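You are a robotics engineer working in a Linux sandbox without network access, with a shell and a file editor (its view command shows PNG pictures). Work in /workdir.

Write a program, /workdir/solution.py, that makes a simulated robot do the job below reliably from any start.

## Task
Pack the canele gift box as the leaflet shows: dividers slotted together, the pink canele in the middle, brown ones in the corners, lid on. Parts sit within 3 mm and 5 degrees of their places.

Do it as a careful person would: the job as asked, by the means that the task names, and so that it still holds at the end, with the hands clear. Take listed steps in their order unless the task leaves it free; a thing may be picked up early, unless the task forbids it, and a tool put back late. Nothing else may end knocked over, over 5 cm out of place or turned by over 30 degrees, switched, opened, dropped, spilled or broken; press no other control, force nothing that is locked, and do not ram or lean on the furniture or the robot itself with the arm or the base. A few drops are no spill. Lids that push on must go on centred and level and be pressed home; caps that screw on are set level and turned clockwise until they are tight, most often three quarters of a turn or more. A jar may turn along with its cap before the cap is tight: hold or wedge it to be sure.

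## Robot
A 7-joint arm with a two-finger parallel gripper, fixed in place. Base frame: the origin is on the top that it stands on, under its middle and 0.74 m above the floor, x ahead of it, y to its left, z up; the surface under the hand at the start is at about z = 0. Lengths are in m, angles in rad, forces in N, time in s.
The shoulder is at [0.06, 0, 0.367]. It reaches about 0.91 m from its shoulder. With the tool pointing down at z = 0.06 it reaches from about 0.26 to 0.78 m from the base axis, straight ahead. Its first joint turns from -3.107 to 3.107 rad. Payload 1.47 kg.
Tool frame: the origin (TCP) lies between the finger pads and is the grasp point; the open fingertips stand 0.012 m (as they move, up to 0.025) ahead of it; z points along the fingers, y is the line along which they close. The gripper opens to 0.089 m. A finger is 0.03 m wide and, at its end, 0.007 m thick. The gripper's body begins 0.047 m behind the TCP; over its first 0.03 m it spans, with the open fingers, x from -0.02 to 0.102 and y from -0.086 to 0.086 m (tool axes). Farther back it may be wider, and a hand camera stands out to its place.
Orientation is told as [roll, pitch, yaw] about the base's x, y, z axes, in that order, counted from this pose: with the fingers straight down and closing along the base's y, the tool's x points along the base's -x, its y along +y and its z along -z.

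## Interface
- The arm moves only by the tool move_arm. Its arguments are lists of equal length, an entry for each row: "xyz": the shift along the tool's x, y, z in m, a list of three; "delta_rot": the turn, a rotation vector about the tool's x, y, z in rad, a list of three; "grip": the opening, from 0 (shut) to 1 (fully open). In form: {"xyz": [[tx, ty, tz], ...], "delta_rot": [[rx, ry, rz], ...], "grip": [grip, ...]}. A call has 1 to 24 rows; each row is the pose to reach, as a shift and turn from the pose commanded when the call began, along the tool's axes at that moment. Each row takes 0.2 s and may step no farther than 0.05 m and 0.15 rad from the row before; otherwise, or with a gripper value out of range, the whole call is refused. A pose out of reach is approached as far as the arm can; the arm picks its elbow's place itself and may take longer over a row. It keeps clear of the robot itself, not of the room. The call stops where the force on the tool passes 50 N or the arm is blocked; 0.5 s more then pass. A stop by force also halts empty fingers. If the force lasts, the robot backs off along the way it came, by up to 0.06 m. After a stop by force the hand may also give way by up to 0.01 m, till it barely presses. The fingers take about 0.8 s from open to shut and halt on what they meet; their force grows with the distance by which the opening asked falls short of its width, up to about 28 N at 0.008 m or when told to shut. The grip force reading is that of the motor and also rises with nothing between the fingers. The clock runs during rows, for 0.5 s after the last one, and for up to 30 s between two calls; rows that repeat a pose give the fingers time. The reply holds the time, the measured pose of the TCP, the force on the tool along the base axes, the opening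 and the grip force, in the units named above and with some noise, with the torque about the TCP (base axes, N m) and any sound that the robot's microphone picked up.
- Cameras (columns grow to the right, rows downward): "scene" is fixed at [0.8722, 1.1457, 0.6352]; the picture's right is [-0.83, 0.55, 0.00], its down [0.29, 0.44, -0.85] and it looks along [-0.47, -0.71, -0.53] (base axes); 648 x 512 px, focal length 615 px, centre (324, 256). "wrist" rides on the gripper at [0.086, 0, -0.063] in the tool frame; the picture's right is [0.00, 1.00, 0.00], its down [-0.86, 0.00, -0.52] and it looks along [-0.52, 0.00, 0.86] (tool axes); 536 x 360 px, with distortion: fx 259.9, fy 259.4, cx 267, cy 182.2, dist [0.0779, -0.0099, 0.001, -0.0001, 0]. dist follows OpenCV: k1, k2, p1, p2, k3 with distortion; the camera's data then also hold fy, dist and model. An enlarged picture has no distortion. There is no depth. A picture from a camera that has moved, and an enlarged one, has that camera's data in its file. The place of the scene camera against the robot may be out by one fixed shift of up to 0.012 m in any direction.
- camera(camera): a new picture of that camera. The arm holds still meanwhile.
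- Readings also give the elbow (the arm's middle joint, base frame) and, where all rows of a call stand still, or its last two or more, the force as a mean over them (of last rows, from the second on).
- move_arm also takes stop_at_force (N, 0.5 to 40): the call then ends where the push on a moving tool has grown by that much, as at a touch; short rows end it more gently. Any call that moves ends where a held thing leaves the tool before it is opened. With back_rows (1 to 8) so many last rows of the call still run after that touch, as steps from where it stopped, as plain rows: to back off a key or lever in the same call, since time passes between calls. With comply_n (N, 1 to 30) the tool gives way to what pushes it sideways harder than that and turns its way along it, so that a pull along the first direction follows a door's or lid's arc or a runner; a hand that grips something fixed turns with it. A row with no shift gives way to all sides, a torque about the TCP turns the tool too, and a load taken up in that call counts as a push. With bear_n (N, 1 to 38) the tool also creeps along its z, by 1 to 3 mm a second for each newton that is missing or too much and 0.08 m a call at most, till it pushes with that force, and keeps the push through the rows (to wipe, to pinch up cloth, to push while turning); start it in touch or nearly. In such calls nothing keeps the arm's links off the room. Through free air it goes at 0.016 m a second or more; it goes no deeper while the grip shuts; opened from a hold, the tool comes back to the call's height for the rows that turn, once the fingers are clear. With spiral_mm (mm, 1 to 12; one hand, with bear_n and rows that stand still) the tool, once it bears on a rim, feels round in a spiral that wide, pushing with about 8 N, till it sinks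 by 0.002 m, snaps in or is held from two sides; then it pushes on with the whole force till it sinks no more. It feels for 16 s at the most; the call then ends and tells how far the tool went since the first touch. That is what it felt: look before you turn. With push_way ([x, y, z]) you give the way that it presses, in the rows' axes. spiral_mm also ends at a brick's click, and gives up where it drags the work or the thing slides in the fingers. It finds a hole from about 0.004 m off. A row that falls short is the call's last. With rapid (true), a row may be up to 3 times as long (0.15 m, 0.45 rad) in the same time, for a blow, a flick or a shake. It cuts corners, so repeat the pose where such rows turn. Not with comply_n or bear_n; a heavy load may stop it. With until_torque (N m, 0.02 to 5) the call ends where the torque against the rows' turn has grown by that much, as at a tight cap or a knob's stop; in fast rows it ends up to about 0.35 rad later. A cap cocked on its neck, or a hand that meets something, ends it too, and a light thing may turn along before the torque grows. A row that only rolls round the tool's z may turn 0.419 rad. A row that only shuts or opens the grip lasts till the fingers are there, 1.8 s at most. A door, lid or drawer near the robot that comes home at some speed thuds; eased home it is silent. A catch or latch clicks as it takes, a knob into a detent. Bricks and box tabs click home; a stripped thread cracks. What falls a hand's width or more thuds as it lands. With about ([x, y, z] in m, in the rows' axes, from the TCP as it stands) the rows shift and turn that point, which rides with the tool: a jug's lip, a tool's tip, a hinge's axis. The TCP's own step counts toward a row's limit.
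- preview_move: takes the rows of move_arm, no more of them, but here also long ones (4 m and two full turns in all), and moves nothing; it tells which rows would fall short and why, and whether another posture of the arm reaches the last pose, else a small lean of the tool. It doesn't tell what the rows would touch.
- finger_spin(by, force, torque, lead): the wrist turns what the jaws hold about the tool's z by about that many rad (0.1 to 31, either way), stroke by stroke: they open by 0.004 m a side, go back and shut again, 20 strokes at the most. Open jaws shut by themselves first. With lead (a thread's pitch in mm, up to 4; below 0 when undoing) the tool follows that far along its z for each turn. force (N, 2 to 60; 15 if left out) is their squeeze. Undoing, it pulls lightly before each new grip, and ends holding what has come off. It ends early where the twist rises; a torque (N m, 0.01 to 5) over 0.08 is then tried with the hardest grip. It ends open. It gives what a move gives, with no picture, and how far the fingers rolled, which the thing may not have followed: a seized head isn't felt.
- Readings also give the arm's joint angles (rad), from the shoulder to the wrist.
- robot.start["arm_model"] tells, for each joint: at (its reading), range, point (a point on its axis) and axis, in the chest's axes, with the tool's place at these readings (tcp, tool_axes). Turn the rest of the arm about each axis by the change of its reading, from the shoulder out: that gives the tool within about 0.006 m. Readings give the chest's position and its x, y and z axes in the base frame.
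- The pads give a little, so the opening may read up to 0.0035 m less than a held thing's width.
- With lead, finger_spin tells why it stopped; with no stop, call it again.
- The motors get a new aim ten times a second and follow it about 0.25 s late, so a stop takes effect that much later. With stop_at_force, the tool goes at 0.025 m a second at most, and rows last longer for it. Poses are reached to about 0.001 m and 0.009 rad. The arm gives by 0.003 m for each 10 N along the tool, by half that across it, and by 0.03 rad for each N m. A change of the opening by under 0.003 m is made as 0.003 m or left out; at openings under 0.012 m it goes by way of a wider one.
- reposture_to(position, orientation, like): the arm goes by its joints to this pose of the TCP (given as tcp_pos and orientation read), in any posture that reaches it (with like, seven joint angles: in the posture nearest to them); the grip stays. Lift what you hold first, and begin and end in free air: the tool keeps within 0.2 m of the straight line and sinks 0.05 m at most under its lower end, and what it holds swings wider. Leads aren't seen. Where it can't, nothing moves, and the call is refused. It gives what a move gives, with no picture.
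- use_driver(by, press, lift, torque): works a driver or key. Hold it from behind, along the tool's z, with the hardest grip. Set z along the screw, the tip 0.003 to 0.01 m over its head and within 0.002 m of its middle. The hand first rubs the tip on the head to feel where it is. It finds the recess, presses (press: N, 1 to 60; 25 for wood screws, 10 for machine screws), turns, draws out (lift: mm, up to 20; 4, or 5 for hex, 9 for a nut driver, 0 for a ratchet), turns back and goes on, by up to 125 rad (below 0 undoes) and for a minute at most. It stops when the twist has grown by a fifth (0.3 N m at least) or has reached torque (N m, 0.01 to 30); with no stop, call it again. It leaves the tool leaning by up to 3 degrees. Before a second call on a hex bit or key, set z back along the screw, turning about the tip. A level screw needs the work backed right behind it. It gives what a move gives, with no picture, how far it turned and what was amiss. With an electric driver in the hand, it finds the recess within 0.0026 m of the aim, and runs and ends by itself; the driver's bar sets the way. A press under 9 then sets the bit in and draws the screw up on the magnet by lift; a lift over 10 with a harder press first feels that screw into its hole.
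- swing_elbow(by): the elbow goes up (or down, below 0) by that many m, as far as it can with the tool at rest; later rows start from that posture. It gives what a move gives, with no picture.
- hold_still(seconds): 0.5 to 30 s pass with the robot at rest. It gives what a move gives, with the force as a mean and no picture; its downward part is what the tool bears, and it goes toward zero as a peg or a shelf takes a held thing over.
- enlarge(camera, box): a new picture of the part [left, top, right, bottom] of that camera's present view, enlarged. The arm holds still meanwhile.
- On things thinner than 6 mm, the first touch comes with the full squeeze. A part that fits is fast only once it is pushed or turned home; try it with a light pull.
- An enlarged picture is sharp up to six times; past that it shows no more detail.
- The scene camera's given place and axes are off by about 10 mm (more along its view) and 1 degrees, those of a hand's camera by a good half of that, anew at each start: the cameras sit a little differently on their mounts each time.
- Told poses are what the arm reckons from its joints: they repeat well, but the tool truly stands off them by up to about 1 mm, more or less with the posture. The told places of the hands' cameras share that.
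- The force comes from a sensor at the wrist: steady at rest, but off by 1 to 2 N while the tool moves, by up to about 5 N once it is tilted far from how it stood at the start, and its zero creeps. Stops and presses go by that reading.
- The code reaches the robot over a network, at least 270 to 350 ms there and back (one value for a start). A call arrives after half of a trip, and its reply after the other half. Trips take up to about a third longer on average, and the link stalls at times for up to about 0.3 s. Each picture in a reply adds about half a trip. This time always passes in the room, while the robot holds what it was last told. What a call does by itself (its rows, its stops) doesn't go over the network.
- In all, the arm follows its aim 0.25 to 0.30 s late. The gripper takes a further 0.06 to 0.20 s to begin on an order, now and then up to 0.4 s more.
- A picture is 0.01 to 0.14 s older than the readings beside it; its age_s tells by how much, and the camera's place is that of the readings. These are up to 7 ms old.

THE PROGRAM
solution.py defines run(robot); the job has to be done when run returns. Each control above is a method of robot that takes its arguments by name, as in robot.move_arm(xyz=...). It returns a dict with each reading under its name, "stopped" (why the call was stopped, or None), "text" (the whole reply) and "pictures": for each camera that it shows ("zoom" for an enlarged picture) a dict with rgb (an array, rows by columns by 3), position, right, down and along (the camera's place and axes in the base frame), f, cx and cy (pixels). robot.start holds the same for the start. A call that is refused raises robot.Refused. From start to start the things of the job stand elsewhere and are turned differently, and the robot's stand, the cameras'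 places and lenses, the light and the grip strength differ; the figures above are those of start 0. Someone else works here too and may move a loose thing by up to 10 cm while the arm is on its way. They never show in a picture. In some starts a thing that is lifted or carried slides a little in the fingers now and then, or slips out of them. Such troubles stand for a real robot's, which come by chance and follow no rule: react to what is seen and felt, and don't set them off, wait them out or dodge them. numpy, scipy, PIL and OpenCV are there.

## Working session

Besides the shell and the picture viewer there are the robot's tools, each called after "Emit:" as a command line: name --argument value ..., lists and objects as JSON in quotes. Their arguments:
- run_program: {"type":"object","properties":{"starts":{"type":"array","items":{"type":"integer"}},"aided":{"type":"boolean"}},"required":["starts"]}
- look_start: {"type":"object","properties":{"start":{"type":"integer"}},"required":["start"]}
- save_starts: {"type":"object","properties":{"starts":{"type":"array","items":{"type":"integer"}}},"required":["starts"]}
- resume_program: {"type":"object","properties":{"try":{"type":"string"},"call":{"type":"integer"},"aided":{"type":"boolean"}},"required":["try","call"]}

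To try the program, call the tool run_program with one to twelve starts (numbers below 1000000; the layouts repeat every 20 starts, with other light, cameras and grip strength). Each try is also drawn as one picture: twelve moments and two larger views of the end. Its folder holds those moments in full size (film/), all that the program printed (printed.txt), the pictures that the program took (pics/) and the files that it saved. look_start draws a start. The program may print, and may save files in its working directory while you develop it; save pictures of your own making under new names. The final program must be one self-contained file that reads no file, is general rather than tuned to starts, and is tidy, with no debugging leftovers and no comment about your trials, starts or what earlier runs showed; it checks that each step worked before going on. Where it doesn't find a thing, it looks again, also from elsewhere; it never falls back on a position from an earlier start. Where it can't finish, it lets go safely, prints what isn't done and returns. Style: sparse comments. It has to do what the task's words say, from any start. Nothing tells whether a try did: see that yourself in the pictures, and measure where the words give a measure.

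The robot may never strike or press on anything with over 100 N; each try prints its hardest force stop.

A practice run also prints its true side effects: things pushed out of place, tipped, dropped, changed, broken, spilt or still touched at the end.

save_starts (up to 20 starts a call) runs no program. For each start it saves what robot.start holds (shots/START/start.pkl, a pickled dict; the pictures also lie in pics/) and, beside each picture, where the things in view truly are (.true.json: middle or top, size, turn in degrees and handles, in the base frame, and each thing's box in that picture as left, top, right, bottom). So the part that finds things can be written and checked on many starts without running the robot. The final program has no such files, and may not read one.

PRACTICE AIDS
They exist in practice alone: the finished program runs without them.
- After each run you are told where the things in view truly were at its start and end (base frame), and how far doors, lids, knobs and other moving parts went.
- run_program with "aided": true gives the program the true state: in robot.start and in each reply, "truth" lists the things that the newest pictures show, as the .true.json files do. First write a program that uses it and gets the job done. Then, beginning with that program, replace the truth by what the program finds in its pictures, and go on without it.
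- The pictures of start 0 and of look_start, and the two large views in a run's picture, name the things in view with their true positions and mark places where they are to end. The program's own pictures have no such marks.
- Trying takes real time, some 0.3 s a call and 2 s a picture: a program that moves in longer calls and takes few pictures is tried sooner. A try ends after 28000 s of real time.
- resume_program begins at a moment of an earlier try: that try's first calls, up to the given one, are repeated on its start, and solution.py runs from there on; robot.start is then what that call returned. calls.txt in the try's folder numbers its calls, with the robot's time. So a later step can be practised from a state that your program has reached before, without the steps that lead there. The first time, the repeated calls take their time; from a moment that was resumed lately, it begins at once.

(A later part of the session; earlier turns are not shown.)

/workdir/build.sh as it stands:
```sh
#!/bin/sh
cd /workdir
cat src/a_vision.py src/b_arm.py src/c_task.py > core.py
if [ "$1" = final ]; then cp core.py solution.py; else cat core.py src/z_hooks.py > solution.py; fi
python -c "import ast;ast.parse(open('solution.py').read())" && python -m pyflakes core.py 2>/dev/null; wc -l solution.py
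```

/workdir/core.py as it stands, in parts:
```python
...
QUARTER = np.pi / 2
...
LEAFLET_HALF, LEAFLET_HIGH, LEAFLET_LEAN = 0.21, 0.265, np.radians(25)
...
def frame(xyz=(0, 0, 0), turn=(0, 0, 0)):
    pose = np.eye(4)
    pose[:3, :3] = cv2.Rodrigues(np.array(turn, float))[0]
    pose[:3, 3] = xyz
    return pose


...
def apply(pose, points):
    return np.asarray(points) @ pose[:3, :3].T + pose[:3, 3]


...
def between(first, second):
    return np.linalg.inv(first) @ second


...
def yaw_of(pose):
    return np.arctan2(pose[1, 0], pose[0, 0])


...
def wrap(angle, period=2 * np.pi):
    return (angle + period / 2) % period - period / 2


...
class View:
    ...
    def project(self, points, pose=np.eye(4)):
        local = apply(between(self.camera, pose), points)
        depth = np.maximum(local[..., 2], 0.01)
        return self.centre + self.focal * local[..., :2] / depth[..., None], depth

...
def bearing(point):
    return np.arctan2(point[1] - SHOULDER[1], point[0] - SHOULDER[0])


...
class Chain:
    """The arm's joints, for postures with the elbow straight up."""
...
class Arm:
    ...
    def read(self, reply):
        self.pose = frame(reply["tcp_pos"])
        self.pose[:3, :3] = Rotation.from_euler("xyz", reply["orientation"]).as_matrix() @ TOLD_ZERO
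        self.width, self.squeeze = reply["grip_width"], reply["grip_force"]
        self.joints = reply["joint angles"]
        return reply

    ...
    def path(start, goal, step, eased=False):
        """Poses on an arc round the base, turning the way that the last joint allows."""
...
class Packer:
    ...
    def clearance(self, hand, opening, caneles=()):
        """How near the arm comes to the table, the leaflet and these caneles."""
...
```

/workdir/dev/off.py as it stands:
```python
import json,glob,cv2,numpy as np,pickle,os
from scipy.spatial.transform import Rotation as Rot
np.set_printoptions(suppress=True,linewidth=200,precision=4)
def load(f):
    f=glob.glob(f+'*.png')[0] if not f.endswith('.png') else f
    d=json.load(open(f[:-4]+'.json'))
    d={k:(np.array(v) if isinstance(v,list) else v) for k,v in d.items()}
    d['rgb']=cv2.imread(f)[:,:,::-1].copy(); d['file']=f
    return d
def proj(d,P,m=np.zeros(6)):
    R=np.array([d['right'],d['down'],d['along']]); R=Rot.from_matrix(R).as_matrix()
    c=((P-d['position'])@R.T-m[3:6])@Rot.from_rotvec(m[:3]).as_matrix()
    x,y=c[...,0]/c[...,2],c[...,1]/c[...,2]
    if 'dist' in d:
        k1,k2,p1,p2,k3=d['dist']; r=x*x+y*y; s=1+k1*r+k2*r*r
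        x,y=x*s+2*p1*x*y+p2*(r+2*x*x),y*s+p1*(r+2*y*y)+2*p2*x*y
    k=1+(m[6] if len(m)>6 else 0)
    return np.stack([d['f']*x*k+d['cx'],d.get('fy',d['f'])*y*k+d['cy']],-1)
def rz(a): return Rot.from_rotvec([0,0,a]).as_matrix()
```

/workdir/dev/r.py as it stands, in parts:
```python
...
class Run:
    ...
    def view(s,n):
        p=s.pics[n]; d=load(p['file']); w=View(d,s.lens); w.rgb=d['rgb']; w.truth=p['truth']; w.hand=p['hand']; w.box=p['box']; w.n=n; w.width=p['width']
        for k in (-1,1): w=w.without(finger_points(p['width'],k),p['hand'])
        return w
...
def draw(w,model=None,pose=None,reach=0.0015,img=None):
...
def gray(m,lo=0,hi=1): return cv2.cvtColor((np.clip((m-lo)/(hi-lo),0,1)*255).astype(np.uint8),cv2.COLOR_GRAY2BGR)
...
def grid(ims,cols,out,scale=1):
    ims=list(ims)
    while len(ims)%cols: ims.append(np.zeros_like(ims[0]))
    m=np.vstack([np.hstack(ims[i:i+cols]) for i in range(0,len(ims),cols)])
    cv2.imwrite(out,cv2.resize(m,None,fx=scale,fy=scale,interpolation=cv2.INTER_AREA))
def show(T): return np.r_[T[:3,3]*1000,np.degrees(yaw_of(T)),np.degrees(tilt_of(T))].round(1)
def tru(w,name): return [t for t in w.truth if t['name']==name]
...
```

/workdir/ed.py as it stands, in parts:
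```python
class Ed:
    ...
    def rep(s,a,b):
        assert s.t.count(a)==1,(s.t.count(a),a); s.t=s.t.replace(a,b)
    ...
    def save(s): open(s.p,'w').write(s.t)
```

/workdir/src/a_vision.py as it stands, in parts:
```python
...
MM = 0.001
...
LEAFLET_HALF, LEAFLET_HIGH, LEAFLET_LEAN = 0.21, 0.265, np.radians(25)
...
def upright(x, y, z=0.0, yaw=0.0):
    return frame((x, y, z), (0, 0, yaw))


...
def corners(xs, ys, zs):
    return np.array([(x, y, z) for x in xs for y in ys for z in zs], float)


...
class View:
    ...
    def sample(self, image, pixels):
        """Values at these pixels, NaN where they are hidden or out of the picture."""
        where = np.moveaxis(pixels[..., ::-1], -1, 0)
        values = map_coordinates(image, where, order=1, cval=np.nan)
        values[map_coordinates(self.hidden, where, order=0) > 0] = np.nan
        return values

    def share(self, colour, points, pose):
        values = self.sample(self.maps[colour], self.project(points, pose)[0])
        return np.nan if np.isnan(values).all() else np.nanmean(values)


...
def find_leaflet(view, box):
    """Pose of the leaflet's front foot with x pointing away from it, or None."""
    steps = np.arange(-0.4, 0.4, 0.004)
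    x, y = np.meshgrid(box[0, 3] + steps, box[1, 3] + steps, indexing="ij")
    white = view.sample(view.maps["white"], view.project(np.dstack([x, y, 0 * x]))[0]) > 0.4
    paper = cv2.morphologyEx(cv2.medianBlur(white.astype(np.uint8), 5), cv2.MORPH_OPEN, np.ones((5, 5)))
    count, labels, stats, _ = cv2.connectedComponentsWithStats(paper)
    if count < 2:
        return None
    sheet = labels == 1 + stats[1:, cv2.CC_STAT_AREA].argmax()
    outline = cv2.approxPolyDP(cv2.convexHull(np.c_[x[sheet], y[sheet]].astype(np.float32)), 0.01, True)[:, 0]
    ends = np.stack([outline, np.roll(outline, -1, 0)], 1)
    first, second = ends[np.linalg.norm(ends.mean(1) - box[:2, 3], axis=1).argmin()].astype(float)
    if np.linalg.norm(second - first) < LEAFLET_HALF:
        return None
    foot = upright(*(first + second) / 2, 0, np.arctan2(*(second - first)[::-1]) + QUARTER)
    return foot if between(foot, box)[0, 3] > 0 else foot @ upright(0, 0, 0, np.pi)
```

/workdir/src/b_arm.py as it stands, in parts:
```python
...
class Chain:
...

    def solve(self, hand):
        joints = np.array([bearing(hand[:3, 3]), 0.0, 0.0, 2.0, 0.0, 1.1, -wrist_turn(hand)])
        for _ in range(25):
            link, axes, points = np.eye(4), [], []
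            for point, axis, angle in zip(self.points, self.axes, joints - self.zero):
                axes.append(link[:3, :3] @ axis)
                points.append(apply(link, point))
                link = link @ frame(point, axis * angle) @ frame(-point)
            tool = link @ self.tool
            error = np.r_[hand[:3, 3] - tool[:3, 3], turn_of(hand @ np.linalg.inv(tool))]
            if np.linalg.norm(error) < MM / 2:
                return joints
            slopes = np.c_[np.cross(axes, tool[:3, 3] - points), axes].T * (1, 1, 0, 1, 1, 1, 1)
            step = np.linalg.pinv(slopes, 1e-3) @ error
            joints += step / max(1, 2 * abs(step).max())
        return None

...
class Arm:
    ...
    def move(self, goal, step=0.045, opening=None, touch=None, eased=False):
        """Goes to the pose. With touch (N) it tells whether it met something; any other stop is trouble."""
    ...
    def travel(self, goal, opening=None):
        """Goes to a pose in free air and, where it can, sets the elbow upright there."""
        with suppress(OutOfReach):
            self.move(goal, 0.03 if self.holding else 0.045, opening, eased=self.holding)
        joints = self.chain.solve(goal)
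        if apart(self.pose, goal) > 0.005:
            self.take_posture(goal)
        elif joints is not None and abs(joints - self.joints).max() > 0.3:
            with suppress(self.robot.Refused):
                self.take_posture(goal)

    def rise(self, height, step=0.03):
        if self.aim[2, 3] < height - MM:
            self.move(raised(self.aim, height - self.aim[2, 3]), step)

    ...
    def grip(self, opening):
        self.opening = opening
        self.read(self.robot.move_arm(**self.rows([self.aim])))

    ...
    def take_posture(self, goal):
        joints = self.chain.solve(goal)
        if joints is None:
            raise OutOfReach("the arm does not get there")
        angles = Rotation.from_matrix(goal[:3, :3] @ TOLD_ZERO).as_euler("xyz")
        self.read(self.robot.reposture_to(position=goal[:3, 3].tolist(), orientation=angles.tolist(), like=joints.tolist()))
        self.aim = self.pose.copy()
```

Emit:
resume_program --try "039_start138" --call 405 --aided true

```text
start 138: the program ran to its end; ended at 778 s after 23 calls; force stops 0; side effects: none; picture: runs/041_start138/film.png
truly, at the start (base frame, m): paulownia box middle [0.285, 0.379, 0.016], turned 77.0 degrees; box divider middle [0.294, 0.539, 0.023], turned -174.0 degrees; box divider middle [0.29, 0.573, 0.023], turned -174.0 degrees; box divider middle [0.287, 0.607, 0.023], turned -174.0 degrees; box divider middle [0.283, 0.641, 0.023], turned -174.0 degrees; plain canele middle [0.234, 0.035, 0.029], turned -57.0 degrees; plain canele middle [0.225, 0.13, 0.029], turned 107.0 degrees; plain canele middle [0.225, 0.205, 0.029], turned 124.0 degrees; plain canele middle [0.3, 0.055, 0.029], turned 141.0 degrees; matcha canele middle [0.3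, 0.13, 0.029], turned 158.0 degrees; matcha canele middle [0.3, 0.205, 0.029], turned 175.0 degrees; matcha canele middle [0.367, 0.001, 0.024], turned -130.0 degrees; matcha canele middle [0.375, 0.13, 0.029], turned -151.0 degrees; berry canele middle [0.375, 0.205, 0.029], turned -134.0 degrees; wooden box lid middle [0.298, 0.784, 0.036], turned 90.0 degrees; canele box leaflet middle [0.061, 0.431, 0.133], turned 91.0 degrees
truly, at the end (base frame, m): paulownia box middle [0.285, 0.38, 0.016], turned 77.0 degrees; box divider middle [0.311, 0.374, 0.019], turned -103.0 degrees; box divider middle [0.259, 0.386, 0.019], turned -103.0 degrees; box divider middle [0.279, 0.354, 0.019], turned 167.0 degrees; box divider middle [0.291, 0.406, 0.019], turned 167.0 degrees; plain canele middle [0.22, 0.339, 0.025], turned -55.0 degrees; plain canele middle [0.245, 0.444, 0.025], turned 114.0 degrees; plain canele middle [0.35, 0.42, 0.025], turned 124.0 degrees; plain canele middle [0.326, 0.314, 0.025], turned 142.0 degrees; matcha canele middle [0.338, 0.368, 0.025], turned 154.0 degrees; matcha canele middle [0.298, 0.433, 0.025], turned 175.0 degrees; matcha canele middle [0.233, 0.392, 0.025], turned -130.0 degrees; matcha canele middle [0.273, 0.327, 0.025], turned -148.0 degrees; berry canele middle [0.285, 0.38, 0.025], turned -134.0 degrees; wooden box lid middle [0.298, 0.784, 0.036], turned 90.0 degrees; canele box leaflet middle [0.054, 0.434, 0.133], turned 90.0 degrees
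405 [] [ 0.96  0.22 -0.01  2.52 -0.    0.41  1.18]
move 406 [([0.061, 0.431, 0.133], 91.0, 0)] [ 1.07  0.2   0.05  2.6  -0.01  0.35  1.36]
move 407 [([0.061, 0.431, 0.133], 91.0, 0)] [ 1.08  0.34  0.04  2.58 -0.03  0.22  1.37]
move 408 [([0.061, 0.431, 0.133], 91.0, 0)] [ 1.1   0.36  0.03  2.57 -0.04  0.21  1.39]
move 410 [([0.061, 0.431, 0.133], 91.0, 0)] [ 1.09  0.29  0.04  2.59 -0.03  0.27  1.38]
move 411 [([0.061, 0.431, 0.133], 91.0, 0)] [ 1.09  0.24  0.04  2.6  -0.03  0.31  1.38]
move 412 [([0.061, 0.431, 0.133], 91.0, 0)] [ 0.2   0.23  0.66  2.6  -2.68 -0.06  2.17]
repo 413 [] [ 0.84  0.11 -0.01  3.   -0.58 -0.32  0.07]
move 415 [([0.054, 0.434, 0.133], 90.0, 0)] [ 2.44  0.21 -1.14  2.4  -0.27  0.66  1.75]
repo 416 [([0.054, 0.434, 0.133], 90.0, 0)] [ 1.28  0.09  0.02  2.38 -0.53  0.73  1.94]
off 0.7 1.6 0.9 0.9 0.6 0.8 1.2 0.6 0.5 calls 417
```

```bash
cd /workdir; head -5 runs/039_start138/calls.txt | cut -c1-300; cat > dev/h11.py <<'E'
from r import *
import re
st=pickle.load(open('/workdir/shots/0/start.pkl','rb')); C=Chain(st)
def fk(j):
    link=np.eye(4)
    for point, axis, angle in zip(C.points, C.axes, j - C.zero): link = link @ frame(point, axis * angle) @ frame(-point)
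    return link@C.tool
R=Run('039_start138')
class P(Packer):
    def __init__(s): s.leaflet=R.log['leaflet']
p=P()
A=np.array([ 1.09,0.24,0.04,2.6,-0.03,0.31,1.38]);B=np.array([0.2,0.23,0.66,2.6,-2.68,-0.06,2.17]);D=np.array([0.84,0.11,-0.01,3.,-0.58,-0.32,0.07]);E=np.array([1.28,0.09,0.02,2.38,-0.53,0.73,1.94])
for a,b in ((B,D),(A,D),(D,E)):
    print()
    for t in np.linspace(0,1,6):
        T=fk(a+t*(b-a)); print(show(T),round(p.clearance(T,0.043)*1000))
# how often flips
for d in sorted(glob.glob('/workdir/runs/03[79]_*')):
    prev=None;n=0;m=0
    for l in open(d+'/out.txt'):
        g=re.match(r'   (\d+) (move|repo) .* q=([-0-9.,]+)',l)
        if not g: continue
        q=np.array(g[3].split(','),float)
        if g[2]=='repo' and prev is not None:
            m+=1; n+=abs(q[3]-prev[3])>1.2
        prev=q
    print(d[-3:],n,m,end=' | ')
E
python dev/h11.py
```

```text
1 1.4 s move_arm
2 4.7 s reposture_to
3 5.0 s enlarge
4 7.6 s move_arm
5 8.0 s enlarge

[205.  281.2 105.4  76.8 160.1] 22
[163.8 278.3 102.6  77.2 163.8] -11
[142.  286.2 104.6  77.2 163.8] -25
[143.3 296.4 107.   76.9 162.2] -22
[166.7 297.8 107.6  76.6 160.7] -4
[205.2 279.9 106.1  76.9 160.2] 23

[216.1 335.8  87.7 -12.7 179.5] 63
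[229.8 321.9  87.5   5.  176.1] 63
[235.2 309.2  89.2  22.8 172.1] 63
[232.7 298.   92.6  40.7 168.3] 61
[222.4 288.2  98.1  58.7 164.4] 41
[205.2 279.9 106.1  76.9 160.2] 23

[205.2 279.9 106.1  76.9 160.2] 23
[219.2 302.3 106.6  60.2 165.2] 40
[229.6 326.3 116.1  43.1 168. ] 62
[235.  350.9 134.1  25.2 167.5] 75
[234.1 374.5 159.8   6.5 164.5] 83
[226.2 395.4 192.4 -13.2 160.4] 81
120 1 32 | 121 6 37 | 122 3 35 | 123 9 52 | 124 5 32 | 125 10 47 | 126 2 37 | 127 10 35 | 128 2 35 | 129 7 36 | 130 2 31 | 131 5 41 | 132 3 28 | 133 6 55 | 134 6 37 | 135 8 36 | 136 8 31 | 137 7 40 | 138 11 43 | 139 21 98 | 
```

```bash
cd /workdir; cat > dev/h12.py <<'E'
from r import *
import re
st=pickle.load(open('/workdir/shots/0/start.pkl','rb')); C=Chain(st)
def fk(j):
    link=np.eye(4)
    for point, axis, angle in zip(C.points, C.axes, j - C.zero): link = link @ frame(point, axis * angle) @ frame(-point)
    return link@C.tool
rows=[]
for d in sorted(glob.glob('/workdir/runs/03[79]_*')):
    seq=[]
    for l in open(d+'/out.txt'):
        g=re.match(r'   (\d+) (move|repo) t\d+ \[([^\]]*)\].* g([-0-9.]+) q=([-0-9.,]+)',l)
        if not g: continue
        q=np.r_[0,np.array(g[5].split(','),float)]; pos=np.array(g[3].split(),float)/1000
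        q[0]=wrap(bearing(pos)-bearing(fk(q)[:3,3]))
        seq.append((int(g[1]),g[2],q,float(g[4]),pos))
    for a,b,c in zip(seq,seq[1:],seq[2:]):
        if c[1]=='repo' and b[1]=='move' and c[0]>3:
            def dev(u,v):
                P=np.array([fk(u+t*(v-u))[:3,3] for t in np.linspace(0,1,11)])
                L=np.array([p[:3,3] for p in [fk(u)]+Arm.path(fk(u),fk(v),0.003)])
                return np.linalg.norm((P[:,None]-L)[...,:2],axis=2).min(1).max()*1000,(min(P[0,2],P[-1,2])-P[:,2].min())*1000
            rows.append((int(d[-3:]),c[0],a[2][5],c[2][5],b[3],*dev(b[2],c[2]),*dev(a[2],c[2]),np.linalg.norm(a[4]-c[4])*1000,*(c[4]*1000)))
rows=np.array(rows); np.set_printoptions(suppress=True,linewidth=200,precision=1,threshold=100000)
print(len(rows)); 
m=rows[:,5]>25; print(m.sum()); print(rows[m][::3])
s=np.minimum(rows[:,2],rows[:,3])<0.15
print(s.sum(),(m&~s).sum()); print(np.percentile(rows[s][:,5:9],[50,90,99,100],axis=0)); print(np.percentile(rows[~s][:,5:9],[50,90,99,100],axis=0))
E
python dev/h12.py
```

```text
798
131
[[ 120.   149.     0.5   -0.3    0.    66.6    0.     9.1    0.   172.6  390.9   75.4  112.2]
 [ 121.   146.     0.6   -0.3    0.    90.2    0.    41.1    0.   176.6  347.7  119.9  112. ]
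 [ 121.   265.     0.7   -0.3    0.1   95.     0.    32.1    0.   175.8  342.7   59.5  111.3]
 [ 122.   262.     0.6   -0.3    0.1   73.2    0.    12.2    0.   162.4  359.2  189.9  110.8]
 [ 122.   415.     0.5   -0.3    0.1   64.6    0.    28.1    0.   132.3  308.6  274.   107.4]
 [ 123.   197.     0.6   -0.3    0.    74.3    0.    13.7    0.   202.4  406.4   23.8  111. ]
 [ 123.   340.     0.5   -0.2    0.    51.3    0.     5.3    0.    68.8  418.9  108.1  111.2]
 [ 123.   471.     0.5   -0.3    0.    75.8    0.    26.9    0.   132.6  298.5  264.   107.4]
 [ 124.   220.     0.6    0.4    0.1   32.4    0.    19.9    0.   170.3  363.6   98.8  110.8]
 [ 124.   340.    -0.5    0.6    0.   154.2    0.   128.5    0.   127.1  424.2  342.7  241.6]
 [ 125.   194.    -0.3    0.4    0.   136.5    0.    65.5    0.   100.6  306.   327.4  191.2]
 [ 125.   347.    -0.3    0.4    0.1  134.9    0.    44.1    0.   128.2  305.8  328.   191.4]
 [ 126.   464.     0.3    0.5    0.1   39.4   88.9   36.8   53.6  125.1  365.  -358.3  241.7]
 [ 127.   124.    -0.3    0.5    0.    27.7   24.5   19.6    5.4   45.3  336.   209.   101.4]
 [ 127.   217.     0.7   -0.3    0.2   66.7    0.    28.4    0.   144.1  367.1  148.2  111.4]
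 [ 127.   353.     0.7   -0.2    0.1   51.8    0.    66.     0.   101.6  264.1  347.5  107.4]
 [ 129.    97.     0.7   -0.3    0.1   76.4    0.    58.3    0.   155.   366.2  145.8  111.3]
 [ 129.   213.     0.4   -0.3    0.1   88.5    0.    31.5    0.    61.4  315.2  245.1  106.9]
 [ 129.   270.     0.7    0.4    0.1   27.7    0.     4.7    0.   209.5  315.8  -47.   111.3]
 [ 130.   249.     0.5    0.4    0.1   29.4    0.     4.3    0.   179.5  362.4   22.3  111.2]
 [ 131.   152.     0.6   -0.3    0.    83.3    0.    45.9    0.   173.1  346.8  124.2  111.3]
 [ 131.   287.     0.6    0.3    0.1   25.8    0.    14.1    0.   197.   314.4   70.8  111.4]
 [ 132.   281.     0.6    0.4    0.1   39.2    0.    10.9    0.   190.5  350.3   23.9  111.3]
 [ 133.   215.     0.6   -0.2    0.1   54.     0.    18.8    0.   156.8  413.9   72.1  111.1]
 [ 133.   410.     0.4   -0.3    0.1   70.6    0.    22.5    0.   100.8  303.7  277.3  107.5]
 [ 133.   464.    -0.3    0.6    0.1  160.4    0.    34.5   49.3  135.6  337.5  322.6  241.5]
 [ 134.   194.     0.6   -0.3    0.    25.6    0.    12.8    0.   222.1  404.7  -52.9  111.2]
 [ 134.   328.     0.3   -0.3    0.    98.7    0.    29.4    1.1   61.7  295.4  237.   107.5]
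 [ 135.   137.     0.6   -0.3    0.    76.2    0.    41.5    0.   155.1  348.2  189.1  112. ]
 [ 135.   261.     0.6    0.3    0.2   32.3    0.    16.3    0.   174.3  315.1   72.5  111.5]
 [ 136.   142.     0.6   -0.3    0.1   95.8    0.    43.6    0.   176.8  343.3  123.1  111.7]
 [ 136.   193.     0.6   -0.2    0.1   68.9    0.    15.9    0.   184.7  415.    58.4  111.1]
 [ 136.   338.    -0.5    0.7    0.1  188.6    0.    19.7    1.5  131.3  330.9  381.2  240.9]
 [ 137.   222.     0.6   -0.2    0.    25.1    0.    11.6    0.   187.4  414.5   -7.   111.1]
 [ 137.   358.     0.4   -0.3    0.1   68.2    0.6   14.4    1.3   61.4  316.1  227.4  107.9]
 [ 138.   179.     0.4   -0.2    0.1   64.5    0.     5.3    0.   271.3  203.1  340.5  108. ]
 [ 138.   250.     0.4   -0.2    0.    64.1    0.    16.     1.9   61.4  204.3  340.1  107.4]
 [ 138.   344.     0.5   -0.2    0.1   25.1    0.    28.4    0.    60.8  215.7  393.6  107.3]
 [ 138.   413.     0.3   -0.3    0.    65.     0.    25.6    4.6   60.7  205.5  282.2  107.1]
 [ 139.   209.     0.4   -0.2    0.1   67.8    0.    24.1    4.7   61.   239.4  321.1  108. ]
 [ 139.   437.    -0.3    0.5    0.   158.1    0.    67.1    0.   126.8  268.6  368.7  190.7]
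 [ 139.   456.    -0.3    0.5    0.   157.1    0.    66.2    0.   127.6  269.3  368.8  191.4]
 [ 139.   548.    -0.3    0.5    0.1  154.7    0.    62.     0.   127.3  268.7  368.3  191.8]
 [ 139.   637.     0.6   -0.3    0.1   80.7    0.    18.     8.1  147.8  236.6  278.3  107.6]]
363 28
[[  8.3   0.   19.4   0. ]
 [ 81.3  21.7  44.1   9.6]
 [166.9  53.1  66.8  14. ]
 [216.6  59.2 128.5  49.3]]
[[ 1.4  0.   4.1  0. ]
 [17.6  4.6 14.2  0. ]
 [41.9 48.6 37.  42. ]
 [45.6 94.5 71.6 71.3]]
```

```bash
cd /workdir; cat > dev/h13.py <<'E'
from r import *
import re
st=pickle.load(open('/workdir/shots/0/start.pkl','rb')); C=Chain(st)
def fk(j):
    link=np.eye(4)
    for point, axis, angle in zip(C.points, C.axes, j - C.zero): link = link @ frame(point, axis * angle) @ frame(-point)
    return link@C.tool
class P(Packer):
    def __init__(s,l): s.leaflet=l
rows=[]
for d in sorted(glob.glob('/workdir/runs/03[79]_*')):
    L=pickle.load(open(d+'/log.pkl','rb')); lf=L['leaflet']
    t=[t for p in L['pics'] for t in p['truth'] or [] if 'leaflet' in t['name']][0]
    o=apply(np.linalg.inv(lf),t['centre']); print(d[-3:],(o*1000).round(),round(np.degrees(wrap(yaw_of(lf)-np.radians(t['yaw']),QUARTER)),1),'box in leaf',(between(lf,L['pics'][-1]['box'])[:2,3]*1000).round())
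    p=P(lf@frame((0,o[1],0)))
    seq=[]
    for l in open(d+'/out.txt'):
        g=re.match(r'   (\d+) (move|repo) t\d+ \[([^\]]*)\].* g([-0-9.]+) q=([-0-9.,]+)',l)
        if not g: continue
        q=np.r_[0,np.array(g[5].split(','),float)]; pos=np.array(g[3].split(),float)/1000
        q[0]=wrap(bearing(pos)-bearing(fk(q)[:3,3]))
        seq.append((int(g[1]),g[2],q,float(g[4]),pos))
    for a,b,c in zip(seq,seq[1:],seq[2:]):
        if c[1]=='repo' and b[1]=='move' and c[0]>3:
            def dev(u,v):
                du,dv=u[4]-fk(u[2])[:3,3],v[4]-fk(v[2])[:3,3]
                return min(p.clearance(frame(du+t*(dv-du))@fk(u[2]+t*(v[2]-u[2])),0.043) for t in np.linspace(0,1,9))*1000
            rows.append((int(d[-3:]),c[0],a[2][4],a[2][5],c[2][5],b[3],dev(b,c),dev(a,c),dev(c,c),*(c[4]*1000)))
rows=np.array(rows); np.set_printoptions(suppress=True,linewidth=200,precision=1,threshold=100000)
print(rows[rows[:,6:8].min(1)<25])
E
python dev/h13.py
```

```text
120 [-94.  60. 133.] -0.0 box in leaf [173.  17.]
121 [-92. -45. 133.] 1.0 box in leaf [157. -53.]
122 [-91.  73. 133.] 0.3 box in leaf [155.  48.]
123 [-93.  70. 133.] -0.8 box in leaf [142.  16.]
124 [-93.  70. 133.] -0.0 box in leaf [176.  25.]
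125 [-91.  73. 133.] -1.5 box in leaf [157.  40.]
126 [-93. -58. 133.] 1.0 box in leaf [166. -14.]
127 [-93. -36. 133.] -0.2 box in leaf [150. -50.]
128 [-87.   4. 133.] 1.7 box in leaf [255.  14.]
129 [-91.  69. 133.] 0.5 box in leaf [150. -40.]
130 [-92.  65. 133.] 0.2 box in leaf [157. -10.]
131 [-93.  72. 133.] 0.3 box in leaf [152.  56.]
132 [-90.  70. 133.] -0.4 box in leaf [232.  -2.]
133 [-93.  65. 133.] -0.8 box in leaf [151.  37.]
134 [-93.  65. 133.] 1.2 box in leaf [146.  34.]
135 [-94.  70. 133.] -0.0 box in leaf [124.  55.]
136 [-91.  76. 133.] -0.8 box in leaf [134.  54.]
137 [-91.  68. 133.] -0.2 box in leaf [158.  21.]
138 [-93.  71. 133.] -0.2 box in leaf [130.  17.]
139 [-94.  68. 133.] -0.2 box in leaf [171.  12.]
[[ 121.   189.    -0.     0.5    0.4    0.    18.    22.6   22.6  294.7  387.1  108.1]
 [ 121.   240.    -0.2    0.6    0.3    0.     9.3   12.4   12.4  274.4  152.6  111.1]
 [ 121.   243.    -1.3    0.3    0.5    0.    69.5   12.4   69.9  310.3  133.9  102.2]
 [ 121.   337.    -0.4    0.7    0.6    0.    21.5   24.    24.   292.3  251.2  111. ]
 [ 121.   394.    -0.6    0.6   -0.2    0.1   17.6   32.    32.7  300.8  289.   107.4]
 [ 122.   328.    -0.     0.5    0.4    0.    17.6   21.8   21.8  291.4  424.1  108. ]
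 [ 122.   415.    -0.6    0.5   -0.3    0.1   13.3   35.8   35.8  308.6  274.   107.4]
 [ 123.   447.    -0.6    0.5   -0.2    0.1   19.7   24.4   24.4  296.9  318.6  107.5]
 [ 123.   450.     0.3   -0.2    0.5    0.1   64.1   24.4   93.2  332.3  361.6  191.2]
 [ 123.   471.    -0.6    0.5   -0.3    0.    -3.8   30.5   30.5  298.5  264.   107.4]
 [ 125.   191.    -0.1    0.4   -0.3    0.     1.5   34.    34.   263.5  291.7  107.3]
 [ 126.   213.     0.     0.5    0.4    0.1   20.7   23.9   23.9  380.4 -306.1  107.5]
 [ 126.   246.    -0.7    0.6    0.6    0.    67.4   23.2   68.3  203.  -310.5  102.2]
 [ 126.   282.    -0.1    0.5    0.4    0.1   14.9   15.2   15.2  168.1 -283.5  111.9]
 [ 126.   285.    -1.1    0.4    0.6    0.    66.3   15.2   71.2  132.5 -310.6  102.4]
 [ 126.   295.     0.     0.5    0.5    0.1   23.8   27.4   27.4  434.7 -306.1  107.2]
 [ 126.   305.    -0.1    0.5   -0.3    0.1    1.     1.     1.   164.8 -325.8  110.9]
 [ 126.   308.    -0.6   -0.3    0.6    0.1   68.6    1.    77.   199.  -364.4  101.7]
 [ 126.   331.    -0.1    0.5   -0.3    0.    24.6   24.6   24.6   52.5 -342.3  111.2]
 [ 126.   437.    -0.6    0.4   -0.2    0.2   23.4   38.1   38.1  268.6 -322.5  107.2]
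 [ 127.   267.    -0.3    0.7    0.5    0.1   22.6   22.6   22.6  240.1  175.4  111.7]
 [ 127.   270.    -0.7    0.5    0.5    0.1   67.3   22.6   67.3  261.3  133.   101.6]
 [ 127.   285.     0.     0.5    0.6    0.1   24.8   26.    26.   250.8  456.1  106.8]
 [ 127.   333.    -0.2    0.4   -0.3    0.   -16.5   20.8   20.8  253.5  293.7  107.6]
 [ 127.   336.     0.3   -0.3    0.7    0.1   74.6   20.8   93.9  295.6  393.3  191.5]
 [ 127.   375.    -0.6    0.7   -0.3    0.1  -17.1   23.    23.   253.8  293.9  107.2]
 [ 127.   378.     0.3   -0.3    0.7    0.    74.6   23.    93.5  295.2  393.8  191.5]
 [ 128.   199.    -0.1    0.5   -0.3    0.    15.2   15.2   15.2  394.1   79.7  111.7]
 [ 128.   202.     0.5   -0.3    0.7    0.1   57.4   15.2   76.4  432.    81.   102.2]
 [ 129.   186.    -0.1    0.4   -0.3    0.1   11.6   29.3   29.8  273.1  290.2  107.4]
 [ 129.   334.    -0.1    0.3   -0.3    0.    19.9   27.5   27.5  281.2  226.6  107.1]
 [ 130.   190.    -0.3    0.5   -0.2    0.     5.7    5.7    5.7  358.2  273.8  107.5]
 [ 130.   193.     0.1   -0.2    0.4    0.    91.5    5.7  105.   401.7  307.1  191.5]
 [ 131.   353.    -0.7    0.5    0.4    0.    22.9   26.5   26.5  296.1  336.7  107.7]
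 [ 132.   373.     0.5    0.6    0.6    0.   154.4   21.3  160.1  481.4  326.7  241.9]
 [ 133.   390.     0.3    0.4   -0.3    0.    24.7   28.1   28.1  299.   233.8  107.3]
 [ 133.   410.    -0.7    0.4   -0.3    0.1   -0.2   33.    33.   303.7  277.3  107.5]
 [ 133.   427.    -0.6    0.4   -0.2    0.1   18.8   30.    30.   299.4  331.9  107.2]
 [ 133.   439.    -0.7    0.4   -0.3    0.1   -8.    27.7   27.7  298.6  234.8  107.7]
 [ 134.   263.    -0.6    0.5   -0.2    0.     5.9   23.2   25.   298.5  334.3  107.5]
 [ 134.   328.    -0.2    0.3   -0.3    0.    -9.2   22.6   22.6  295.4  237.   107.5]
 [ 134.   331.     0.5   -0.3    0.4    0.    72.3   22.6  101.8  336.8  324.   191.8]
 [ 135.   330.    -0.7    0.5   -0.2    0.1    2.    18.2   18.2  305.7  274.7  106.9]
 [ 135.   333.    -0.7   -0.2    0.5    0.1   68.8   18.2   77.6  324.2  381.6  191.7]
 [ 136.   185.    -0.1    0.5   -0.2    0.1   15.5   15.5   15.5  301.2  332.5  107.1]
 [ 136.   188.    -0.2   -0.2    0.6    0.    53.6   15.5   86.9  330.9  380.2  191.9]
 [ 137.   306.    -0.6    0.6   -0.2    0.    18.    35.9   35.9  313.   323.9  107.3]
 [ 137.   358.    -0.5    0.4   -0.3    0.1   18.7   32.7   32.7  316.1  227.4  107.9]
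 [ 137.   384.    -0.6    0.3    0.5    0.    60.    14.8  123.8  350.2  317.6  241.5]
 [ 138.   179.     0.     0.4   -0.2    0.1  -16.3   26.    26.   203.1  340.5  108. ]
 [ 138.   202.    -1.6    0.    -0.3    0.   -15.7   16.1   19.6  203.6  340.2  106.9]
 [ 138.   205.     0.2   -0.3    0.7    0.    75.4   18.    84.9  226.8  393.2  192.1]
 [ 138.   222.     0.     0.4   -0.3    0.1  -13.4   22.5   22.5  203.2  340.3  107.4]
 [ 138.   225.     0.2   -0.3    0.7    0.2   76.9   21.5   85.1  227.1  393.4  191.9]
 [ 138.   250.    -0.2    0.4   -0.2    0.   -17.3   24.    24.   204.3  340.1  107.4]
 [ 138.   253.     0.2   -0.2    0.7    0.    77.    22.7   84.8  227.   393.6  191.3]
 [ 138.   347.     0.6   -0.2    0.7    0.    78.5   24.1   78.5  227.   393.5  191.5]
 [ 138.   413.    -0.     0.3   -0.3    0.   -22.    23.7   23.7  205.5  282.2  107.1]
 [ 138.   416.    -0.6   -0.3    0.7    0.    77.7   23.7   83.7  226.9  394.4  191.4]
 [ 139.   209.    -0.3    0.4   -0.2    0.1   16.    57.2   57.2  239.4  321.1  108. ]]
```

```bash
cd /workdir; python - <<'E'
import pickle
L=pickle.load(open('/workdir/runs/039_start138/log.pkl','rb'))
print([t for p in L['pics'] for t in p['truth'] or [] if 'leaflet' in t['name']][0])
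E
cat > dev/h14.py <<'E'
from r import *
ims=[]
for nm in ('039_start138','039_start131'):
    R=Run(nm); w=R.view(5); im=draw(w); lf=R.log['leaflet']
    pts=np.array([(0,-.21,0),(0,.21,0),(-.265*np.tan(LEAFLET_LEAN),.21,.265),(-.265*np.tan(LEAFLET_LEAN),-.21,.265)])
    cv2.polylines(im,[w.project(pts,lf)[0].astype(np.int32)],True,(0,0,255),1); ims.append(im)
grid(ims,2,'/workdir/m1.png')
E
python dev/h14.py
```

```text
{'name': 'canele box leaflet', 'centre': [0.061, 0.431, 0.133], 'size': [0.42, 0.193, 0.265], 'yaw': 91.0, 'tilt': 0, 'foot_top_z': [0.0, 0.265]}
```

View /workdir/m1.png

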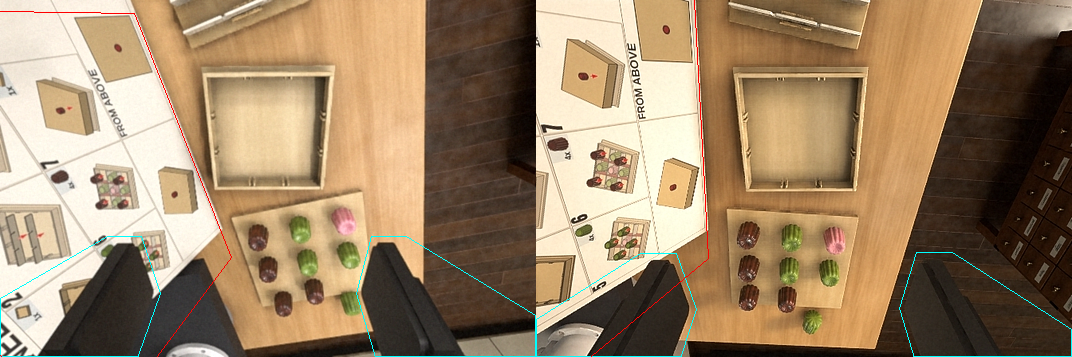

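```bash
cd /workdir; cat > t48.py <<'E'
from ed import Ed
e=Ed('src/a_vision.py')
e.rep('''    if np.linalg.norm(second - first) < LEAFLET_HALF:
        return None
    foot = upright(*(first + second) / 2, 0, np.arctan2(*(second - first)[::-1]) + QUARTER)
''','''    half = np.linalg.norm(second - first) / 2
    if half < LEAFLET_HALF / 2:
        return None
    foot = upright(*(first + second) / 2, 0, np.arctan2(*(second - first)[::-1]) + QUARTER)
    cut_off = sum(side for side in (-1, 1) if np.isnan(view.share("white", [(0, side * (half + 0.015), 0)], foot)))
    foot = foot @ frame((0, cut_off * (LEAFLET_HALF - half), 0))
''')
e.save()
E
python t48.py; ./build.sh; cat > dev/h14.py <<'E'
from r import *
ims=[]
for d in sorted(glob.glob('/workdir/runs/03[89]_*')):
    R=Run(os.path.basename(d)); n=[n for n,p in R.pics.items() if p['who'][-1]=='get_bearings'][-1]; w=R.view(n); im=draw(w); lf=find_leaflet(w,R.pics[[k for k in R.pics if k>25][0]]['box'])
    t=tru(w,'canele box leaflet')[0]; print(d[-3:],n,(apply(np.linalg.inv(lf),t['centre'])*1000).round())
E
python dev/h14.py; grep -c . runs/037_start12[1678]/out.txt; head -12 runs/037_start121/out.txt | cut -c1-120
```

```text
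1672 solution.py
runs/037_start121/out.txt:476
runs/037_start126/out.txt:524
runs/037_start127/out.txt:457
runs/037_start128/out.txt:401
STEP get_bearings
   1 move t2 [ 76.6 507.4 359.8] F[-0.4, 0.0, 0.0] w88.8/88.8 g0.1 q=0.1,0.1,1.8,-0.0,1.2,-1.6 e0.65  
   2 repo t4 [378.5 376.4 364.9] F[-0.4, 0.0, 0.1] w88.8/-1.0 g0.1 q=-0.1,0.0,2.2,0.0,0.9,-0.0 e0.66  
   4 move t7 [408.6 404.9 336.2] F[-0.3, -0.2, 0.2] w88.8/88.8 g0.1 q=0.1,0.0,1.9,0.1,1.1,-0.6 e0.65  
   6 move t13 [378.2 362.5 197.9] F[-0.1, -0.1, 0.3] w88.8/88.8 g0.0 q=0.2,-0.1,2.2,0.0,0.8,2.0 e0.64  
   7 move t14 [372.1 353.  170. ] F[-0.2, -0.1, 0.0] w88.8/88.8 g0.2 q=0.3,-0.3,2.2,0.1,0.7,2.5 e0.64  
   9 move t18 [452.  435.5 200.2] F[-0.5, 0.0, 0.0] w88.8/88.8 g0.1 q=0.5,0.0,1.7,-0.0,0.9,1.0 e0.60  
   11 move t22 [379.2 412.7 169.8] F[-0.5, 0.0, 0.1] w88.8/88.8 g0.0 q=0.4,0.3,2.0,-0.2,0.7,-0.4 e0.62  
   12 repo t24 [378.7 413.1 169.9] F[-0.3, -0.1, 0.0] w88.8/-1.0 g0.1 q=0.4,-0.0,2.0,-0.0,0.7,-0.5 e0.62  
   14 move t27 [433.8 411.6 109.6] F[-0.3, 0.1, 0.1] w88.8/88.8 g0.0 q=0.6,-0.3,1.9,0.3,0.7,0.8 e0.57  
   16 move t29 [426.4 341.6 110.2] F[-0.2, 0.3, 0.0] w88.8/88.8 g0.2 q=0.5,-0.3,2.1,0.3,0.6,0.7 e0.60  
  mount [ 1.8 -0.3 -6.7] [-14.    5.    5.1] box [405.9 373.0 0.0 y-6.7 t0.0] leaflet [249.9 427.0 0.0 y-0.0 t0.0] {'canTraceback (most recent call last):
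  File "/workdir/dev/h14.py", line 4, in <module>
    R=Run(os.path.basename(d)); n=[n for n,p in R.pics.items() if p['who'][-1]=='get_bearings'][-1]; w=R.view(n); im=draw(w); lf=find_leaflet(w,R.pics[[k for k in R.pics if k>25][0]]['box'])
                                  ~~~~~~~~~~~~~~~~~~~~~~~~~~~~~~~~~~~~~~~~~~~~~~~~~~~~~~~~~~~~~^^^^
IndexError: list index out of range
```

```bash
cd /workdir; sed -i "s/03\[89\]_/039_/" dev/h14.py; python dev/h14.py
```

```text
130 5 [-92.  65. 133.]
131 5 [-93.  72. 133.]Traceback (most recent call last):
  File "/workdir/dev/h14.py", line 5, in <module>
    t=tru(w,'canele box leaflet')[0]; print(d[-3:],n,(apply(np.linalg.inv(lf),t['centre'])*1000).round())
      ~~~~~~~~~~~~~~~~~~~~~~~~~~~^^^
IndexError: list index out of range
```

```bash
cd /workdir; cat > dev/h14.py <<'E'
from r import *
ims=[]
for d in sorted(glob.glob('/workdir/runs/039_*')):
    R=Run(os.path.basename(d)); n=[n for n,p in R.pics.items() if p['who'][-1]=='get_bearings'][-1]; w=R.view(n); im=draw(w); lf=find_leaflet(w,R.pics[[k for k in R.pics if k>25][0]]['box'])
    t=[t for p in R.log['pics'] for t in p['truth'] or [] if 'leaflet' in t['name']][0]; print(d[-3:],n,(apply(np.linalg.inv(lf),t['centre'])*1000).round(),[np.round(w.share('white',[(0,y,0)],R.log['leaflet']),1).item() for y in np.arange(-.24,.25,.04)])
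    pts=np.array([(0,-.21,0),(0,.21,0),(-.265*np.tan(LEAFLET_LEAN),.21,.265),(-.265*np.tan(LEAFLET_LEAN),-.21,.265)])
    cv2.polylines(im,[w.project(pts,lf)[0].astype(np.int32)],True,(0,0,255),1); ims+=[im,gray(w.maps['white'])]
grid(ims[:8],4,'/workdir/m1.png',0.6)
E
python dev/h14.py
```

```text
130 5 [-92.  65. 133.] [0.0, 0.0, 0.0, 0.800000011920929, 0.800000011920929, 0.800000011920929, 0.8999999761581421, 0.8999999761581421, 1.0, 1.0, 0.8999999761581421, 1.0, 1.0]
131 5 [-93.  72. 133.] [0.0, 0.0, 0.0, 0.800000011920929, 0.800000011920929, 0.800000011920929, 0.8999999761581421, 0.800000011920929, 0.800000011920929, 0.8999999761581421, 0.8999999761581421, 1.0, nan]
132 21 [-91.  70. 133.] [0.0, 0.0, 0.0, 0.8999999761581421, 0.8999999761581421, 0.8999999761581421, 0.8999999761581421, 0.8999999761581421, 0.8999999761581421, 0.8999999761581421, 0.8999999761581421, 0.8999999761581421, nan]
133 5 [-93.  65. 133.] [nan, nan, 0.0, 0.8999999761581421, 0.800000011920929, 0.699999988079071, 0.699999988079071, 0.6000000238418579, 0.5, 0.5, 0.4000000059604645, 0.20000000298023224, 0.20000000298023224]
134 5 [-93.  65. 133.] [0.0, 0.0, 0.0, 0.699999988079071, 0.800000011920929, 0.699999988079071, 0.699999988079071, 0.6000000238418579, 0.699999988079071, 1.0, 1.0, 1.0, 1.0]
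135 5 [-94.  70. 133.] [0.0, 0.0, 0.0, 0.8999999761581421, 0.8999999761581421, 0.6000000238418579, 0.4000000059604645, 0.4000000059604645, 0.30000001192092896, 0.30000001192092896, 0.800000011920929, 0.800000011920929, nan]
136 5 [-92.  73. 133.] [0.0, 0.0, 0.0, 0.800000011920929, 0.8999999761581421, 0.699999988079071, 0.6000000238418579, 0.6000000238418579, 0.699999988079071, 0.699999988079071, 0.8999999761581421, 0.8999999761581421, nan]
137 5 [-91.  68. 133.] [0.0, 0.0, 0.0, 1.0, 1.0, 1.0, 1.0, 0.8999999761581421, 0.8999999761581421, 1.0, 0.800000011920929, 0.8999999761581421, 0.6000000238418579]
138 5 [-93.  71. 133.] [0.0, 0.0, 0.0, 0.800000011920929, 0.699999988079071, 0.6000000238418579, 0.6000000238418579, 0.699999988079071, 0.699999988079071, 0.699999988079071, 0.6000000238418579, 0.6000000238418579, nan]
139 5 [-94.  68. 133.] [0.0, 0.0, 0.0, 0.800000011920929, 0.699999988079071, 0.699999988079071, 0.6000000238418579, 0.5, 0.6000000238418579, 0.6000000238418579, nan, nan, nan]
```

```bash
cd /workdir; cat > t48.py <<'E'
from ed import Ed
e=Ed('src/a_vision.py')
e.rep('''    cut_off = sum(side for side in (-1, 1) if np.isnan(view.share("white", [(0, side * (half + 0.015), 0)], foot)))
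    foot = foot @ frame((0, cut_off * (LEAFLET_HALF - half), 0))
''','''    # Its drawings break up the white, so the foot may go on beyond either end.
    line = corners([-0.003], np.linspace(-LEAFLET_HALF, LEAFLET_HALF, 43), [0])
    foot = min((foot @ frame((0, way * (LEAFLET_HALF - half), 0)) for way in (0, -0.5, 0.5, -1, 1)),
               key=lambda pose: (view.sample(view.maps["white"], view.project(line, pose)[0]) < 0.1).sum())
''')
e.save()
e=Ed('src/b_arm.py')
e.rep('''        with suppress(OutOfReach):
            self.move(goal, 0.03 if self.holding else 0.045, opening, eased=self.holding)
        joints = self.chain.solve(goal)
''','''        joints = self.chain.solve(goal)
        # A straight path would flip a wrist that comes near to being straight.
        if joints is not None and min(joints[5], self.joints[5]) < 0.15 and not self.holding:
            if opening is not None and abs(opening - self.opening) > MM:
                self.grip(opening)
            with suppress(self.robot.Refused):
                return self.take_posture(goal)
        with suppress(OutOfReach):
            self.move(goal, 0.03 if self.holding else 0.045, opening, eased=self.holding)
''')
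e.save()
E
python t48.py; ./build.sh; python dev/h14.py | cut -c1-30; grep -n "travel(" src/*.py
```

```text
1680 solution.py
130 5 [-92.  -5. 133.] [0.0, 0
131 5 [-93.  -2. 133.] [0.0, 0
132 21 [-91.  -2. 133.] [0.0, 
133 5 [-93. 137. 133.] [nan, n
134 5 [-93.  -5. 133.] [0.0, 0
135 5 [-94.  -4. 133.] [0.0, 0
136 5 [-92.  -1. 133.] [0.0, 0
137 5 [-91. 134. 133.] [0.0, 0
138 5 [-93.  -1. 133.] [0.0, 0
139 5 [-94.  -4. 133.] [0.0, 0
src/b_arm.py:192:    def travel(self, goal, opening=None):
src/b_arm.py:215:        self.travel(raised(hand, 0.04), 0)
src/c_task.py:101:        self.arm.travel(min(hands, key=self.arm.chain.strain), FULL_OPENING)
src/c_task.py:170:        self.arm.travel(self.choose(hands, 0.02), CANELE_OPENING)
src/c_task.py:219:            self.arm.travel(vantage(self.box[:3, 3], 0.42, facing, 0.1), FULL_OPENING)
src/c_task.py:229:            self.arm.travel(hand_at(apply(side, (ahead, aside, height)), yaw_of(side)), FULL_OPENING)
src/c_task.py:263:            self.arm.travel(vantage(self.box[:3, 3], distance, self.outward, 0.35), FULL_OPENING)
src/c_task.py:322:            self.arm.travel(pose @ frame((0.012, 0, 0.052)) @ self.divider_grasp(pose), 0.018)
src/c_task.py:374:        self.arm.travel(raised(pose @ self.divider_grasp(pose), 0.05), 0.009)
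src/c_task.py:401:        self.arm.travel(raised(hand @ frame((0, 0, -0.01)), 0.04), 0.033)
src/c_task.py:412:        self.arm.travel(raised(rest @ grasp, 0.03))
src/c_task.py:442:                self.arm.travel(raised(pose @ self.divider_grasp(pose), 0.05), 0.027)
src/c_task.py:610:        self.arm.travel(upright_hand)
src/c_task.py:611:        self.arm.travel(raised(goal, 0.06))
src/c_task.py:615:        self.arm.travel(upright_hand)
src/c_task.py:735:        self.arm.travel(knob_grasp(lid, facing, tilt) @ frame((0.02, 0, -0.05)), 0.06)
src/c_task.py:800:        self.arm.travel(vantage(self.box[:3, 3], 0.33, self.outward, 0.35), FULL_OPENING)
```

```bash
cd /workdir; python - <<'E'
s=open('src/a_vision.py').read()
i=s.index('    # Its drawings break up')
s=s[:i]+'''    if between(foot, box)[0, 3] < 0:
        foot = foot @ upright(0, 0, 0, np.pi)
    # Its drawings break up the white, so the foot goes on beyond one end.
    left, right = np.nan_to_num([view.share("white", corners([-0.003], way * (half + np.linspace(0.01, 0.03, 5)), [0]), foot)
                                 for way in (1, -1)], nan=0.3)
    return foot @ frame((0, np.clip((left - right) / 0.2, -1, 1) * (LEAFLET_HALF - half), 0))
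'''
open('src/a_vision.py','w').write(s)
E
./build.sh; python dev/h14.py | cut -c1-30; ls runs | grep -c .; ls runs/038_start123/pics | head -3
```

```text
1681 solution.py
130 5 [-92.  -5. 133.] [0.0, 0
131 5 [-93.  -2. 133.] [0.0, 0
132 21 [-91.  -2. 133.] [0.0, 
133 5 [-93.  -7. 133.] [nan, n
134 5 [-93.  -5. 133.] [0.0, 0
135 5 [-94.  -4. 133.] [0.0, 0
136 5 [-92.  -1. 133.] [0.0, 0
137 5 [-91.   2. 133.] [0.0, 0
138 5 [-93.  -1. 133.] [0.0, 0
139 5 [-94.  -4. 133.] [0.0, 0
137
302_wrist.json
302_wrist.png
304_zoom.json
```

```bash
cd /workdir; cat > t48.py <<'E'
from ed import Ed
e=Ed('src/b_arm.py')
e.rep('''    def solve(self, hand):
''','''    def unfold(self, joints):
        """The tool's pose, and each joint's axis and place."""
        link, axes, points = np.eye(4), [], []
        for point, axis, angle in zip(self.points, self.axes, joints - self.zero):
            axes.append(link[:3, :3] @ axis)
            points.append(apply(link, point))
            link = link @ frame(point, axis * angle) @ frame(-point)
        return link @ self.tool, axes, points

    def sag(self, first, last):
        """How far the tool sinks under its lower end between these postures."""
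        heights = [self.unfold(joints)[0][2, 3] for joints in np.linspace(first, last, 12)]
        return min(heights[0], heights[-1]) - min(heights)

    def solve(self, hand):
''')
e.rep('''            link, axes, points = np.eye(4), [], []
            for point, axis, angle in zip(self.points, self.axes, joints - self.zero):
                axes.append(link[:3, :3] @ axis)
                points.append(apply(link, point))
                link = link @ frame(point, axis * angle) @ frame(-point)
            tool = link @ self.tool
''','''            tool, axes, points = self.unfold(joints)
''')
e.rep('''        # A straight path would flip a wrist that comes near to being straight.
        if joints is not None and min(joints[5], self.joints[5]) < 0.15 and not self.holding:
''','''        # Rows would flip a wrist that comes near to being straight, so the empty hand then goes by its joints.
        flips = joints is not None and min(joints[5], self.joints[5]) < 0.15
        if flips and not self.holding and self.chain.sag(self.joints, joints) < 0.01:
''')
e.save()
E
python t48.py; ./build.sh; sed -n 196,222p src/b_arm.py
```

```text
1691 solution.py
                raise Trouble(f"the move was stopped: {stopped}")
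        if np.linalg.norm(self.pose[:3, 3] - goal[:3, 3]) > 0.01:
            raise OutOfReach("the hand fell short of its goal")
        return False

    def travel(self, goal, opening=None):
        """Goes to a pose in free air and, where it can, sets the elbow upright there."""
        joints = self.chain.solve(goal)
        # Rows would flip a wrist that comes near to being straight, so the empty hand then goes by its joints.
        flips = joints is not None and min(joints[5], self.joints[5]) < 0.15
        if flips and not self.holding and self.chain.sag(self.joints, joints) < 0.01:
            if opening is not None and abs(opening - self.opening) > MM:
                self.grip(opening)
            with suppress(self.robot.Refused):
                return self.take_posture(goal)
        with suppress(OutOfReach):
            self.move(goal, 0.03 if self.holding else 0.045, opening, eased=self.holding)
        if apart(self.pose, goal) > 0.005:
            self.take_posture(goal)
        elif joints is not None and abs(joints - self.joints).max() > 0.3:
            with suppress(self.robot.Refused):
                self.take_posture(goal)

    def rise(self, height, step=0.03):
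        if self.aim[2, 3] < height - MM:
            self.move(raised(self.aim, height - self.aim[2, 3]), step)
```

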